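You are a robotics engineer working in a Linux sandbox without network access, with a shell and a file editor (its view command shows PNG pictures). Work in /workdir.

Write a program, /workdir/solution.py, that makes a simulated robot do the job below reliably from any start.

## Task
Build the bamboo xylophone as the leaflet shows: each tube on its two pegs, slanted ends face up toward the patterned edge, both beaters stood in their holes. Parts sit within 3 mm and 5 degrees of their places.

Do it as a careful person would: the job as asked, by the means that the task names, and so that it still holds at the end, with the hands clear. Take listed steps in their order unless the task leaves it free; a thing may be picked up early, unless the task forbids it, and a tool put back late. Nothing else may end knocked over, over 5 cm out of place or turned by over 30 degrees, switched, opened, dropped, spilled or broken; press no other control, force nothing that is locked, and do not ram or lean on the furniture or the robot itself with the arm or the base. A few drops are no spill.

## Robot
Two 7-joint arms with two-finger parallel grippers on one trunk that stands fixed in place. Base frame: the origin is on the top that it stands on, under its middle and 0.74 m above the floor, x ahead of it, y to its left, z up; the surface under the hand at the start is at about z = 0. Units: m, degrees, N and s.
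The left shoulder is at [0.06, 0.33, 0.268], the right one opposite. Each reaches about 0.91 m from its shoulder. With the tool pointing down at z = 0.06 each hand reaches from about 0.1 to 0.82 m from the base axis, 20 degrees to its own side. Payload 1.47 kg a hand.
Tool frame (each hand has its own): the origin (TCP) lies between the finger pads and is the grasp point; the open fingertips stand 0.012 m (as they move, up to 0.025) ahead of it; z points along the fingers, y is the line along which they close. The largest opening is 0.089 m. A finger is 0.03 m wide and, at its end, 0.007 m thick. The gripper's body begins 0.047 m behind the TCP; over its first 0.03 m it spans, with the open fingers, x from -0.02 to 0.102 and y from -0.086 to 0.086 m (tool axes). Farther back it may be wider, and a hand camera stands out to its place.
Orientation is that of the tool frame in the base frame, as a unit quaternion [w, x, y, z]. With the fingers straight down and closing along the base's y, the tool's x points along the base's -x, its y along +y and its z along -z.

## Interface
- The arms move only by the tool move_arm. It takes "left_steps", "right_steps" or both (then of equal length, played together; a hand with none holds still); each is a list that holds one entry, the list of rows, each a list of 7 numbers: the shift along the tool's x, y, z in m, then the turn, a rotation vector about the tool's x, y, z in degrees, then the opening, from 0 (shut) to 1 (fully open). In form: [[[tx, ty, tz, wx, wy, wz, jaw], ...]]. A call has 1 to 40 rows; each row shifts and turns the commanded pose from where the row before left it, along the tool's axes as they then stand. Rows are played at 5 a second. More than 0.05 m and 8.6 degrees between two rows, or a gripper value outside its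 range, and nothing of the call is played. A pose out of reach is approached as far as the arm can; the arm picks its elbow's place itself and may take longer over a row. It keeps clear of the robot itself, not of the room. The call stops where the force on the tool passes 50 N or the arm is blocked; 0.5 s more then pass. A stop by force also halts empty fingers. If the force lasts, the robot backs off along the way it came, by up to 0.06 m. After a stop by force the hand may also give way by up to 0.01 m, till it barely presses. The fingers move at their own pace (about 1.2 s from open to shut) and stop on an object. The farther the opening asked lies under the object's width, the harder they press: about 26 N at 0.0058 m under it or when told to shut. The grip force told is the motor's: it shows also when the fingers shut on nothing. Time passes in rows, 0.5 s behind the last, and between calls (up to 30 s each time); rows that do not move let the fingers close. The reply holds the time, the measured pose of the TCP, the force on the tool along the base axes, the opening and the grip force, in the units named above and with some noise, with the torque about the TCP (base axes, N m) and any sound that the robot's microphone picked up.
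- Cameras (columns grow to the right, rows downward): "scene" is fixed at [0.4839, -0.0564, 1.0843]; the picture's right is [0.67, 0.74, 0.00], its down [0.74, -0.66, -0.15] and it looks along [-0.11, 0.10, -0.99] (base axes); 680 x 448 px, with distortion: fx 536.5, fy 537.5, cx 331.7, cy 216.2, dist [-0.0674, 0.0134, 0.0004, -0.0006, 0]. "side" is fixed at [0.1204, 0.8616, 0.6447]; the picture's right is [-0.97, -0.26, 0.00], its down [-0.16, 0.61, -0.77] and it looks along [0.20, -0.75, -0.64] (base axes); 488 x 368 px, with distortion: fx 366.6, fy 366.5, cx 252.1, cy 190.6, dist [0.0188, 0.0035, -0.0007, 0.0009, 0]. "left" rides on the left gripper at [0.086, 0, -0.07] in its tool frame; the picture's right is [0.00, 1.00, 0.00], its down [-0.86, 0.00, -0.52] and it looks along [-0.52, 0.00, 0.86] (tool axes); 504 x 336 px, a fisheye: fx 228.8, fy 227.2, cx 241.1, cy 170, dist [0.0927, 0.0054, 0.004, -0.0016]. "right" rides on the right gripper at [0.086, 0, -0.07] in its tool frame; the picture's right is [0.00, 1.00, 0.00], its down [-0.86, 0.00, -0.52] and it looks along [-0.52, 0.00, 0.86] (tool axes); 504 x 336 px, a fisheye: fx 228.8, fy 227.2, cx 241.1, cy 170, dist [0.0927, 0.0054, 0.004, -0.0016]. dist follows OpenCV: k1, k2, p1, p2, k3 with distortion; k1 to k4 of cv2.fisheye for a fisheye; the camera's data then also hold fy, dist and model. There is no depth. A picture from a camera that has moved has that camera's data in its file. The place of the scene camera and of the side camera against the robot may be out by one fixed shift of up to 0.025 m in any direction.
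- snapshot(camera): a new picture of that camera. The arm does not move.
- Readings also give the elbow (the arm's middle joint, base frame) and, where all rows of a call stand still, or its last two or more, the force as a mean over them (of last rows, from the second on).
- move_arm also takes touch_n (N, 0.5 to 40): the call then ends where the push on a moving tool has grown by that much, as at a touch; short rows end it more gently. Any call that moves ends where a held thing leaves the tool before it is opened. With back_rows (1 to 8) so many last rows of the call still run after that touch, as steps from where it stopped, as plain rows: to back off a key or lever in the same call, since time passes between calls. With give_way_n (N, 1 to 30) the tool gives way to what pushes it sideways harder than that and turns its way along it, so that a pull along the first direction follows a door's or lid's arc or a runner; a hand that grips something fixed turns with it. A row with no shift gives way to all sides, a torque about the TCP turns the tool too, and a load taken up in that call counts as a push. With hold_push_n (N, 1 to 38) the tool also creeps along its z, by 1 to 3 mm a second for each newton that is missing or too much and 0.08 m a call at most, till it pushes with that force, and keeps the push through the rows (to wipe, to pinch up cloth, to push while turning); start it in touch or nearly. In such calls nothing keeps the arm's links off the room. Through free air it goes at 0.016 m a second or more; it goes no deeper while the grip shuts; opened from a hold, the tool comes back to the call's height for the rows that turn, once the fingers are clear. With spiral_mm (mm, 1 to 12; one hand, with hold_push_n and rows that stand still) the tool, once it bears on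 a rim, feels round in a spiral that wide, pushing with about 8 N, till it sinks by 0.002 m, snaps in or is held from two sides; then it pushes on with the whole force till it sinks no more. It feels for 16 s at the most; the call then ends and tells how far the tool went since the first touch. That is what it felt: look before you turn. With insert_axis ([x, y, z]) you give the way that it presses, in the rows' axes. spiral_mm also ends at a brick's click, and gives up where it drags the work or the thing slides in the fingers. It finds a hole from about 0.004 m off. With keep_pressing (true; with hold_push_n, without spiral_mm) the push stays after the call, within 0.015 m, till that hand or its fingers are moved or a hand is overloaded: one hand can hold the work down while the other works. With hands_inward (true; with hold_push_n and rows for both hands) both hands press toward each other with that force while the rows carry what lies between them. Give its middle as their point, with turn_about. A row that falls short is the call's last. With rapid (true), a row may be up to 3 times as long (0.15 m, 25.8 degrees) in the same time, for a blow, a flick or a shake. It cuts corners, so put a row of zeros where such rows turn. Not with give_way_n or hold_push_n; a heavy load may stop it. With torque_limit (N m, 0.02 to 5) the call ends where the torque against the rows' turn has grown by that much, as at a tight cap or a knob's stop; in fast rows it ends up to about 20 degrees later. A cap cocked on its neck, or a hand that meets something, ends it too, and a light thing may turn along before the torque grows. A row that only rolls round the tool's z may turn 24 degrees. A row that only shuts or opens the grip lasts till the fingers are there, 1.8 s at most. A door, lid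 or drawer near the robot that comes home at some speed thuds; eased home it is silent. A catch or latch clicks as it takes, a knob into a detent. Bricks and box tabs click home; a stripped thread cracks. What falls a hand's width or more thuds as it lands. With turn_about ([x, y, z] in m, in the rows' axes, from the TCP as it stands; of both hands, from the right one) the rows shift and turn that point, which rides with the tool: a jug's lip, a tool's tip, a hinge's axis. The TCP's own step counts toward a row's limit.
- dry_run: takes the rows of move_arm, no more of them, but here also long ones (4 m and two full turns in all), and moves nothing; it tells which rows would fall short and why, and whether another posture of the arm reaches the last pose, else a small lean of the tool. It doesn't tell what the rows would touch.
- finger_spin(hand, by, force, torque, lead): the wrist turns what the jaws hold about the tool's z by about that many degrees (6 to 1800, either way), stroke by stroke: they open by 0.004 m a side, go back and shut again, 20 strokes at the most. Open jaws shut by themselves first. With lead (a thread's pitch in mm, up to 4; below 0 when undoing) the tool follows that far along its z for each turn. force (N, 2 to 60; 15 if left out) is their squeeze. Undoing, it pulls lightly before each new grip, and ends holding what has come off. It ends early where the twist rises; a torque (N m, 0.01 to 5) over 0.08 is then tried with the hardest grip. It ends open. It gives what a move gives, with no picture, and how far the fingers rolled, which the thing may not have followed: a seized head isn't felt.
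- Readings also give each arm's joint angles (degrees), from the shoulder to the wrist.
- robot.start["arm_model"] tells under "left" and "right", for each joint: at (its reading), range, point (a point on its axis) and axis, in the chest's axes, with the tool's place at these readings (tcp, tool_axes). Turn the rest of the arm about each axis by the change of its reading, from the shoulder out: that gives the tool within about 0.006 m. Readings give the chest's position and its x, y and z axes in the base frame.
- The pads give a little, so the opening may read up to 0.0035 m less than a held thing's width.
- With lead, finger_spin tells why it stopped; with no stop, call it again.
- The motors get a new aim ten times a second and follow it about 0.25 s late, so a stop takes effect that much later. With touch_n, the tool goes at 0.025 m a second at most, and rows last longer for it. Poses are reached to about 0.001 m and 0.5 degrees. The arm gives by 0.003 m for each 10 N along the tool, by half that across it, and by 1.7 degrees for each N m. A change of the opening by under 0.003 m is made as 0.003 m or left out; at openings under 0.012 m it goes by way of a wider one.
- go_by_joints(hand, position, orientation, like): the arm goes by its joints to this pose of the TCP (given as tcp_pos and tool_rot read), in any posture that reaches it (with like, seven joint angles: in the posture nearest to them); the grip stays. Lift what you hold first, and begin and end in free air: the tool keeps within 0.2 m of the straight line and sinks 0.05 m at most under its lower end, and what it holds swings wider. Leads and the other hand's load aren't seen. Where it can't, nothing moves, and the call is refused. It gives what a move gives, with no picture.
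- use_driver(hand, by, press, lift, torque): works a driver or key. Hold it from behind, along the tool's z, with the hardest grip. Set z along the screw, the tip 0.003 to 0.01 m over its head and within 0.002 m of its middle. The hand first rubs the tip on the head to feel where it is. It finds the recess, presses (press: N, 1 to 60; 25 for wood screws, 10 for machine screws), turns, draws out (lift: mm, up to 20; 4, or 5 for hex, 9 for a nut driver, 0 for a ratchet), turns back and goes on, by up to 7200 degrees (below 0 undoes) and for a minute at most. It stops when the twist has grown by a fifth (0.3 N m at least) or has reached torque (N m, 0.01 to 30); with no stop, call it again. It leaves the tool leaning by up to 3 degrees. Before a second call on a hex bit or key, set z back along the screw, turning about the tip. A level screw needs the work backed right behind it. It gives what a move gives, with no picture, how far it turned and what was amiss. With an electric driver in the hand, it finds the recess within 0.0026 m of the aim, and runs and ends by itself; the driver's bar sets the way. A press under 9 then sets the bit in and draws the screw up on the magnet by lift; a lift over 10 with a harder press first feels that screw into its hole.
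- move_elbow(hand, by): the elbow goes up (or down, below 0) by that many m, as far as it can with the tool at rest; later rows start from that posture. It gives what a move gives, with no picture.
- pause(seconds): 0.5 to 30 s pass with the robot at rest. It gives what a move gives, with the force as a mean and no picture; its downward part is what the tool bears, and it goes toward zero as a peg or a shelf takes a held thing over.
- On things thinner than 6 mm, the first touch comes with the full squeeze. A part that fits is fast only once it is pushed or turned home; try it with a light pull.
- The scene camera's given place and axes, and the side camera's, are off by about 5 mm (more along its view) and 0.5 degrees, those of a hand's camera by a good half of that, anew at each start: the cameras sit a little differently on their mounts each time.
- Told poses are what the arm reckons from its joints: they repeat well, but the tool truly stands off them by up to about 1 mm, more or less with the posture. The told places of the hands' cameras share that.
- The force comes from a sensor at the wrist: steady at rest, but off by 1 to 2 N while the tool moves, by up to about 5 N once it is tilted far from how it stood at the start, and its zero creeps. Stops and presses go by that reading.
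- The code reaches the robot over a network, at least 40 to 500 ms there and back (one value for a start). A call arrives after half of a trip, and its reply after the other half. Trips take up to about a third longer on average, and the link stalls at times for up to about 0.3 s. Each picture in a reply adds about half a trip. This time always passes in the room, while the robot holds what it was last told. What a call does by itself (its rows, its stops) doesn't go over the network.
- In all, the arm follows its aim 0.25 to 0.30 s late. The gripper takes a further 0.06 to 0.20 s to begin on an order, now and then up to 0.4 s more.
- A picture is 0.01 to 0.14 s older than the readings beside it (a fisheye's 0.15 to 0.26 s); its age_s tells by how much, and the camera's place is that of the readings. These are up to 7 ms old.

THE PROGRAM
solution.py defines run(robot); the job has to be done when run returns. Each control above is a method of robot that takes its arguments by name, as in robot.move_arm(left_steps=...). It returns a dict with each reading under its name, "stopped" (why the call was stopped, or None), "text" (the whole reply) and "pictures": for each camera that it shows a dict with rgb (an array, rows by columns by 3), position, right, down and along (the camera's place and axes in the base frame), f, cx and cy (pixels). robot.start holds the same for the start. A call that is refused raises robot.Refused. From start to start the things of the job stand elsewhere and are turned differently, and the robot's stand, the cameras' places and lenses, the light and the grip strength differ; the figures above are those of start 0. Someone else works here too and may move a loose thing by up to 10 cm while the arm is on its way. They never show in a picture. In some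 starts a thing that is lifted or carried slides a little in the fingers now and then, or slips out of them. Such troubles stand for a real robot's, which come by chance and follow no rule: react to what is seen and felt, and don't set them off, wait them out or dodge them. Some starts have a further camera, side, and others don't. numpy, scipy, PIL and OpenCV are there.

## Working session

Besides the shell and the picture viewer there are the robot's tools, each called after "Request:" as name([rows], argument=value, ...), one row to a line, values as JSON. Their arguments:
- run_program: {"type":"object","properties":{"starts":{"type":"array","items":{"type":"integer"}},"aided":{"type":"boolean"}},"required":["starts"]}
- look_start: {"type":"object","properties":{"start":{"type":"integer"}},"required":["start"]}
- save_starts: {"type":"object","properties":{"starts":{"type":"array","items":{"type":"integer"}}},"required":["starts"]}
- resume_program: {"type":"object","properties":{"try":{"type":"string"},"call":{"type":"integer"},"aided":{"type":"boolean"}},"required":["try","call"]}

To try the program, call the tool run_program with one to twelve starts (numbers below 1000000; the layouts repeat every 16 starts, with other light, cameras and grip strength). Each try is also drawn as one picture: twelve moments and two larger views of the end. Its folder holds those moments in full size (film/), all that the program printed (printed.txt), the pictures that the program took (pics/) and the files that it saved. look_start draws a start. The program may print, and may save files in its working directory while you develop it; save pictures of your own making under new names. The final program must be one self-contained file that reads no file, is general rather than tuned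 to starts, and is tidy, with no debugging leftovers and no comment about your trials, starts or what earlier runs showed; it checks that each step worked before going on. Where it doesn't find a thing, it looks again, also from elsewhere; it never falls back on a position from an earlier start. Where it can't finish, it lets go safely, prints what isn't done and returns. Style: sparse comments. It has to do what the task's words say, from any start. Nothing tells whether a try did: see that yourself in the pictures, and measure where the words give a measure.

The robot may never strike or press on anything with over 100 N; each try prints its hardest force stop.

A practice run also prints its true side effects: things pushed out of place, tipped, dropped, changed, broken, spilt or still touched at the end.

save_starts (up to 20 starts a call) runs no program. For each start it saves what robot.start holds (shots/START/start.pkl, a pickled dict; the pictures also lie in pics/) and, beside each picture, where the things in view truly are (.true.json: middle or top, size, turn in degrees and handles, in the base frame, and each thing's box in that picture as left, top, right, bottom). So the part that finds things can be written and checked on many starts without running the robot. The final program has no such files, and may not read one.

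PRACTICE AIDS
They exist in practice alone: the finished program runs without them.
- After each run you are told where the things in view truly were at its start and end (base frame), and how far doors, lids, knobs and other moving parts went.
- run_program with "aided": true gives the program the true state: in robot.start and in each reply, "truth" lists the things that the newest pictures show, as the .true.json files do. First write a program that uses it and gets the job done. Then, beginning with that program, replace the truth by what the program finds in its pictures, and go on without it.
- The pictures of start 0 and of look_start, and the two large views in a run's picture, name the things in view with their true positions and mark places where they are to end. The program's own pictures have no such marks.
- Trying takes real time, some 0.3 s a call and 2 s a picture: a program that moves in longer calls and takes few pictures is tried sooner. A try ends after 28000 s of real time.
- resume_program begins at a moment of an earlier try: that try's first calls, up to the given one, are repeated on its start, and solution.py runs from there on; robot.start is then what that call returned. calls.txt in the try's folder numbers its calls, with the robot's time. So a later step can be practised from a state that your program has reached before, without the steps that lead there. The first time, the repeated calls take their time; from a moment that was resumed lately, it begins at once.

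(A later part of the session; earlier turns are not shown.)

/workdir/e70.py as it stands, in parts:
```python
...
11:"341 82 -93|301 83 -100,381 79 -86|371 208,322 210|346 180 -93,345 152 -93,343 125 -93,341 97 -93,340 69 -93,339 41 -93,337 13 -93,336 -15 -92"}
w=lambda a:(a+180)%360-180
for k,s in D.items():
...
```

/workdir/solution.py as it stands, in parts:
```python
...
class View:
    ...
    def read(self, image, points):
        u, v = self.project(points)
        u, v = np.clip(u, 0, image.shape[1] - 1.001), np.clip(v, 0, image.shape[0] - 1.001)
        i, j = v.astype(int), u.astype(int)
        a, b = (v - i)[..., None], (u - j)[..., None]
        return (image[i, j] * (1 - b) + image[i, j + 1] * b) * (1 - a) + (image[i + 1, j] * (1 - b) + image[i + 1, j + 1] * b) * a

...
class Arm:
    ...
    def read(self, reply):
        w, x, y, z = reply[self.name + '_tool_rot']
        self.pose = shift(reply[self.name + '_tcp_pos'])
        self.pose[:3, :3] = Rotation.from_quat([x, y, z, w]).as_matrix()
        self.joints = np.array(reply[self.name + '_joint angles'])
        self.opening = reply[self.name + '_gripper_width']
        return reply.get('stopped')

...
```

View /workdir/v/o.png

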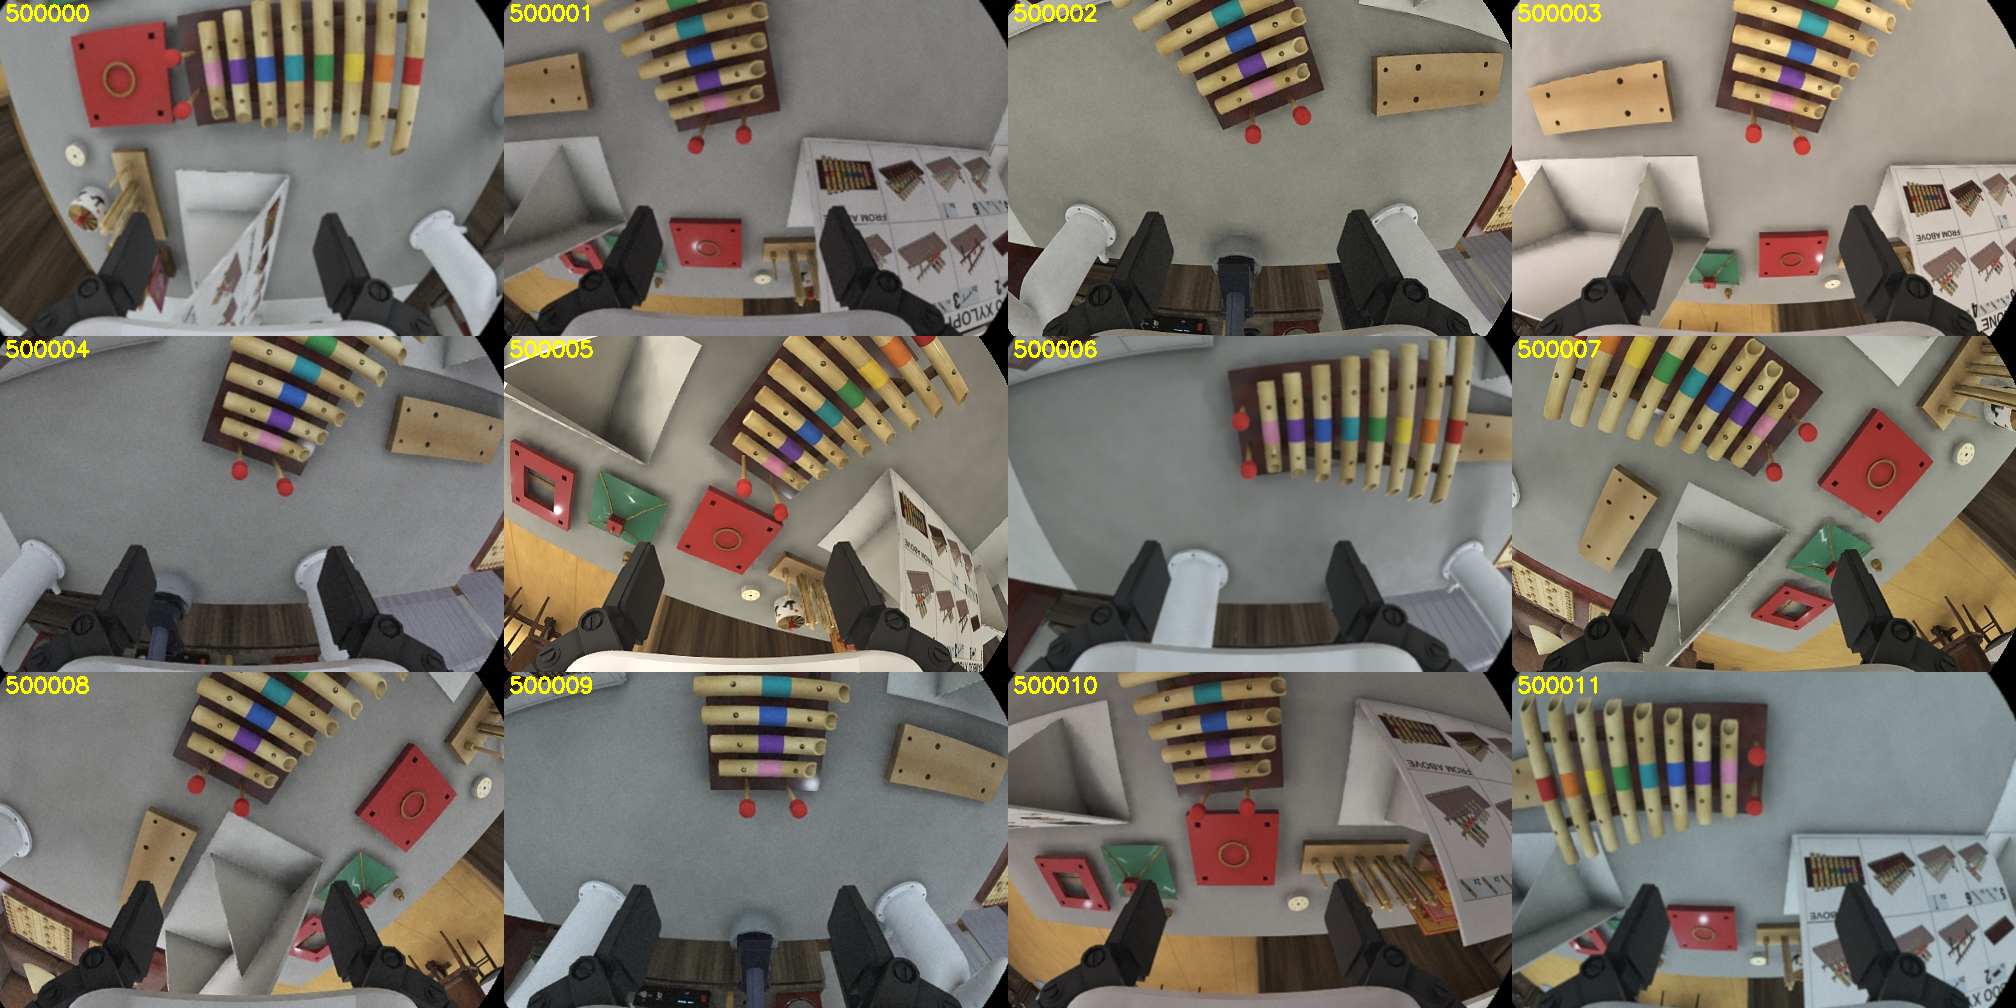

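Request:
run_program(starts=[500012,500013,500014,500015])

```text
start 500012: the program ran to its end; ended at 1340 s after 797 calls; force stops 0; side effects: none; picture: runs/055_start500012/film.png
truly, at the start (base frame, m): xylophone board middle [0.454, 0.092, 0.009], turned -164.0 degrees; trestle middle [0.334, -0.221, 0.07], turned -97.0 degrees; beater middle [0.35, -0.097, 0.063], turned -97.0 degrees; trestle middle [0.382, -0.227, 0.07], turned -97.0 degrees; beater middle [0.397, -0.103, 0.063], turned -97.0 degrees; pink banded bamboo tube middle [0.244, 0.331, 0.009], turned 110.0 degrees; purple banded bamboo tube middle [0.146, 0.016, 0.009], turned -52.0 degrees; blue banded bamboo tube middle [0.2, 0.183, 0.009], turned -29.0 degrees; teal banded bamboo tube middle [0.302, 0.566, 0.009], turned -128.0 degrees; green banded bamboo tube middle [0.137, -0.14, 0.009], turned -58.0 degrees; yellow banded bamboo tube middle [0.352, 0.252, 0.009], turned -95.0 degrees; orange banded bamboo tube middle [0.272, 0.472, 0.009], turned -90.0 degrees; red banded bamboo tube middle [0.289, 0.414, 0.009], turned 76.0 degrees; xylophone leaflet middle [0.56, 0.477, 0.133], turned -93.0 degrees; trestle stand middle [0.359, -0.21, 0.009], turned -97.0 degrees; lantern leaflet middle [0.551, -0.28, 0.133], turned 90.0 degrees
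truly, at the end (base frame, m): xylophone board middle [0.454, 0.093, 0.009], turned -164.0 degrees; trestle middle [0.442, 0.13, 0.07], turned -171.0 degrees; beater middle [0.583, 0.104, 0.063], turned -72.0 degrees; trestle middle [0.464, 0.054, 0.07], turned -157.0 degrees; beater middle [0.569, 0.152, 0.063], turned -29.0 degrees; pink banded bamboo tube middle [0.549, 0.12, 0.066], turned -164.0 degrees; purple banded bamboo tube middle [0.522, 0.112, 0.074], turned -164.0 degrees; blue banded bamboo tube middle [0.495, 0.104, 0.082], turned -164.0 degrees; teal banded bamboo tube middle [0.468, 0.097, 0.09], turned -164.0 degrees; green banded bamboo tube middle [0.441, 0.089, 0.098], turned -164.0 degrees; yellow banded bamboo tube middle [0.415, 0.081, 0.106], turned -164.0 degrees; orange banded bamboo tube middle [0.388, 0.073, 0.114], turned -164.0 degrees; red banded bamboo tube middle [0.361, 0.065, 0.122], turned -164.0 degrees
the purple tube is not where it was; looking again
the beater 2 leans
the beater 2 leans
the beater 2 leans
the beater 2 leans
The xylophone is built.

start 500013: the program ran to its end; ended at 1029 s after 762 calls; force stops 0; side effects: none; picture: runs/055_start500013/film.png
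truly, at the start (base frame, m): xylophone board middle [0.382, 0.105, 0.009], turned -96.0 degrees; trestle middle [0.341, -0.251, 0.07], turned -78.0 degrees; beater middle [0.317, -0.129, 0.063], turned -78.0 degrees; trestle middle [0.388, -0.241, 0.07], turned -78.0 degrees; beater middle [0.364, -0.119, 0.063], turned -78.0 degrees; pink banded bamboo tube middle [0.253, 0.431, 0.009], turned -85.0 degrees; purple banded bamboo tube middle [0.183, 0.151, 0.009], turned 51.0 degrees; blue banded bamboo tube middle [0.33, 0.329, 0.009], turned -90.0 degrees; teal banded bamboo tube middle [0.331, 0.602, 0.009], turned -85.0 degrees; green banded bamboo tube middle [0.208, -0.141, 0.009], turned 2.0 degrees; yellow banded bamboo tube middle [0.309, 0.293, 0.009], turned -90.0 degrees; orange banded bamboo tube middle [0.299, 0.503, 0.009], turned -83.0 degrees; red banded bamboo tube middle [0.318, 0.373, 0.009], turned -95.0 degrees; lantern leaflet middle [0.551, -0.28, 0.133], turned 90.0 degrees; trestle stand middle [0.362, -0.233, 0.009], turned -78.0 degrees; xylophone leaflet middle [0.559, 0.48, 0.133], turned -90.0 degrees
truly, at the end (base frame, m): xylophone board middle [0.382, 0.105, 0.009], turned -96.0 degrees; trestle middle [0.342, 0.108, 0.07], turned -103.0 degrees; beater middle [0.42, 0.229, 0.063], turned 39.0 degrees; trestle middle [0.421, 0.1, 0.07], turned -90.0 degrees; beater middle [0.371, 0.235, 0.063], turned -51.0 degrees; pink banded bamboo tube middle [0.393, 0.202, 0.066], turned -96.0 degrees; purple banded bamboo tube middle [0.39, 0.175, 0.074], turned -96.0 degrees; blue banded bamboo tube middle [0.387, 0.148, 0.082], turned -96.0 degrees; teal banded bamboo tube middle [0.384, 0.12, 0.09], turned -96.0 degrees; green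 banded bamboo tube middle [0.38, 0.092, 0.098], turned -96.0 degrees; yellow banded bamboo tube middle [0.378, 0.064, 0.106], turned -96.0 degrees; orange banded bamboo tube middle [0.375, 0.036, 0.114], turned -96.0 degrees; red banded bamboo tube middle [0.372, 0.009, 0.122], turned -96.0 degrees
the beater 2 leans
the beater 2 leans
the beater 2 leans
the beater 2 leans
the beater 2 leans
The xylophone is built.

start 500014: the program ran to its end; ended at 992 s after 557 calls; force stops 0; side effects: none; picture: runs/055_start500014/film.png
truly, at the start (base frame, m): xylophone board middle [0.306, 0.231, 0.009], turned 175.0 degrees; trestle middle [0.326, -0.026, 0.07], turned -98.0 degrees; beater middle [0.345, 0.097, 0.063], turned -98.0 degrees; trestle middle [0.373, -0.033, 0.07], turned -98.0 degrees; beater middle [0.392, 0.091, 0.063], turned -98.0 degrees; pink banded bamboo tube middle [0.294, 0.571, 0.009], turned -102.0 degrees; purple banded bamboo tube middle [0.118, 0.009, 0.009], turned 130.0 degrees; blue banded bamboo tube middle [0.288, 0.427, 0.009], turned -99.0 degrees; teal banded bamboo tube middle [0.23, 0.675, 0.009], turned 35.0 degrees; green banded bamboo tube middle [0.189, -0.175, 0.009], turned -14.0 degrees; yellow banded bamboo tube middle [0.262, 0.376, 0.009], turned -85.0 degrees; orange banded bamboo tube middle [0.131, 0.506, 0.009], turned -68.0 degrees; red banded bamboo tube middle [0.335, 0.486, 0.009], turned -87.0 degrees; xylophone leaflet middle [0.554, 0.563, 0.133], turned -92.0 degrees; trestle stand middle [0.351, -0.016, 0.009], turned -98.0 degrees; grooved post middle [0.715, 0.415, 0.073], turned 90.0 degrees
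truly, at the end (base frame, m): xylophone board middle [0.306, 0.231, 0.009], turned 175.0 degrees; trestle middle [0.309, 0.27, 0.07], turned 168.0 degrees; beater middle [0.436, 0.246, 0.063], turned -50.0 degrees; trestle middle [0.302, 0.191, 0.07], turned -178.0 degrees; beater middle [0.431, 0.196, 0.063], turned -95.0 degrees; pink banded bamboo tube middle [0.405, 0.222, 0.066], turned 175.0 degrees; purple banded bamboo tube middle [0.377, 0.225, 0.074], turned 176.0 degrees; blue banded bamboo tube middle [0.349, 0.227, 0.082], turned 175.0 degrees; teal banded bamboo tube middle [0.321, 0.23, 0.09], turned 176.0 degrees; green banded bamboo tube middle [0.293, 0.232, 0.098], turned 175.0 degrees; yellow banded bamboo tube middle [0.266, 0.234, 0.106], turned 175.0 degrees; orange banded bamboo tube middle [0.238, 0.236, 0.114], turned 175.0 degrees; red banded bamboo tube middle [0.21, 0.238, 0.122], turned 175.0 degrees
The xylophone is built.

start 500015: the program ran to its end; ended at 998 s after 719 calls; force stops 0; side effects: none; picture: runs/055_start500015/film.png
truly, at the start (base frame, m): xylophone board middle [0.298, 0.049, 0.009], turned -2.0 degrees; trestle middle [0.364, -0.325, 0.07], turned -92.0 degrees; beater middle [0.37, -0.201, 0.063], turned -92.0 degrees; trestle middle [0.412, -0.327, 0.07], turned -92.0 degrees; beater middle [0.418, -0.202, 0.063], turned -92.0 degrees; pink banded bamboo tube middle [0.327, 0.356, 0.009], turned -73.0 degrees; purple banded bamboo tube middle [0.195, -0.244, 0.009], turned 178.0 degrees; blue banded bamboo tube middle [0.318, 0.236, 0.009], turned -86.0 degrees; teal banded bamboo tube middle [0.338, 0.48, 0.009], turned 12.0 degrees; green banded bamboo tube middle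 [0.356, -0.123, 0.009], turned 73.0 degrees; yellow banded bamboo tube middle [0.362, 0.188, 0.009], turned -86.0 degrees; orange banded bamboo tube middle [0.41, 0.444, 0.009], turned -1.0 degrees; red banded bamboo tube middle [0.284, 0.287, 0.009], turned -90.0 degrees; grooved post middle [0.715, 0.175, 0.073], turned 90.0 degrees; grooved post middle [0.715, 0.215, 0.073], turned 90.0 degrees; xylophone leaflet middle [0.566, 0.371, 0.133], turned -91.0 degrees
truly, at the end (base frame, m): xylophone board middle [0.298, 0.049, 0.009], turned -2.0 degrees; trestle middle [0.301, 0.089, 0.07], turned 5.0 degrees; beater middle [0.172, 0.078, 0.063], turned -47.0 degrees; trestle middle [0.298, 0.01, 0.07], turned -9.0 degrees; beater middle [0.17, 0.028, 0.063], turned -48.0 degrees; pink banded bamboo tube middle [0.2, 0.053, 0.066], turned -2.0 degrees; purple banded bamboo tube middle [0.228, 0.051, 0.074], turned -2.0 degrees; blue banded bamboo tube middle [0.256, 0.051, 0.082], turned -2.0 degrees; teal banded bamboo tube middle [0.285, 0.051, 0.09], turned -2.0 degrees; green banded bamboo tube middle [0.312, 0.048, 0.098], turned -2.0 degrees; yellow banded bamboo tube middle [0.341, 0.048, 0.106], turned -2.0 degrees; orange banded bamboo tube middle [0.369, 0.048, 0.114], turned -2.0 degrees; red banded bamboo tube middle [0.397, 0.047, 0.122], turned -2.0 degrees
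the blue tube is not where it was; looking again
the beater 1 leans
the beater 1 leans
The xylophone is built.
```

```bash
cd /workdir && python3 - <<'EOF'
s=open('e70.py').read()
extra='''D={12:"454 93 -164|442 130 -171,464 54 -157|583 104,569 152|549 120 -164,522 112 -164,495 104 -164,468 97 -164,441 89 -164,415 81 -164,388 73 -164,361 65 -164",
13:"382 105 -96|342 108 -103,421 100 -90|420 229,371 235|393 202 -96,390 175 -96,387 148 -96,384 120 -96,380 92 -96,378 64 -96,375 36 -96,372 9 -96",
14:"306 231 175|309 270 168,302 191 -178|436 246,431 196|405 222 175,377 225 176,349 227 175,321 230 176,293 232 175,266 234 175,238 236 175,210 238 175",
15:"298 49 -2|301 89 5,298 10 -9|172 78,170 28|200 53 -2,228 51 -2,256 51 -2,285 51 -2,312 48 -2,341 48 -2,369 48 -2,397 47 -2"}
'''
exec(s.replace('w=lambda',extra+'w=lambda'))
EOF
md5sum solution.py runs/055_start500015/solution.py; cat runs/05[45]_*/printed.txt | grep -c "leans"; grep -l "leans" runs/05[45]_*/printed.txt | wc -l; grep -l "not where it was" runs/05[45]_*/printed.txt | wc -l; grep -il "slipped\|left the tool\|stopped" runs/05[45]_*/printed.txt | wc -l
```

```text
500012 trestle 0.8 beater 0.2 tube 1.6 mm; turn trestle 0.3 tube 0 deg
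500013 trestle 0.7 beater 1.2 tube 1.5 mm; turn trestle 0.7 tube 0 deg
500014 trestle 1.2 beater 1.7 tube 2.2 mm; turn trestle 0.3 tube 1 deg
500015 trestle 0.7 beater 0.5 tube 1.8 mm; turn trestle 0.3 tube 0 deg
ebf7c3a98c640649df217cb293d5051d  solution.py
ebf7c3a98c640649df217cb293d5051d  runs/055_start500015/solution.py
26
12
6
0
```

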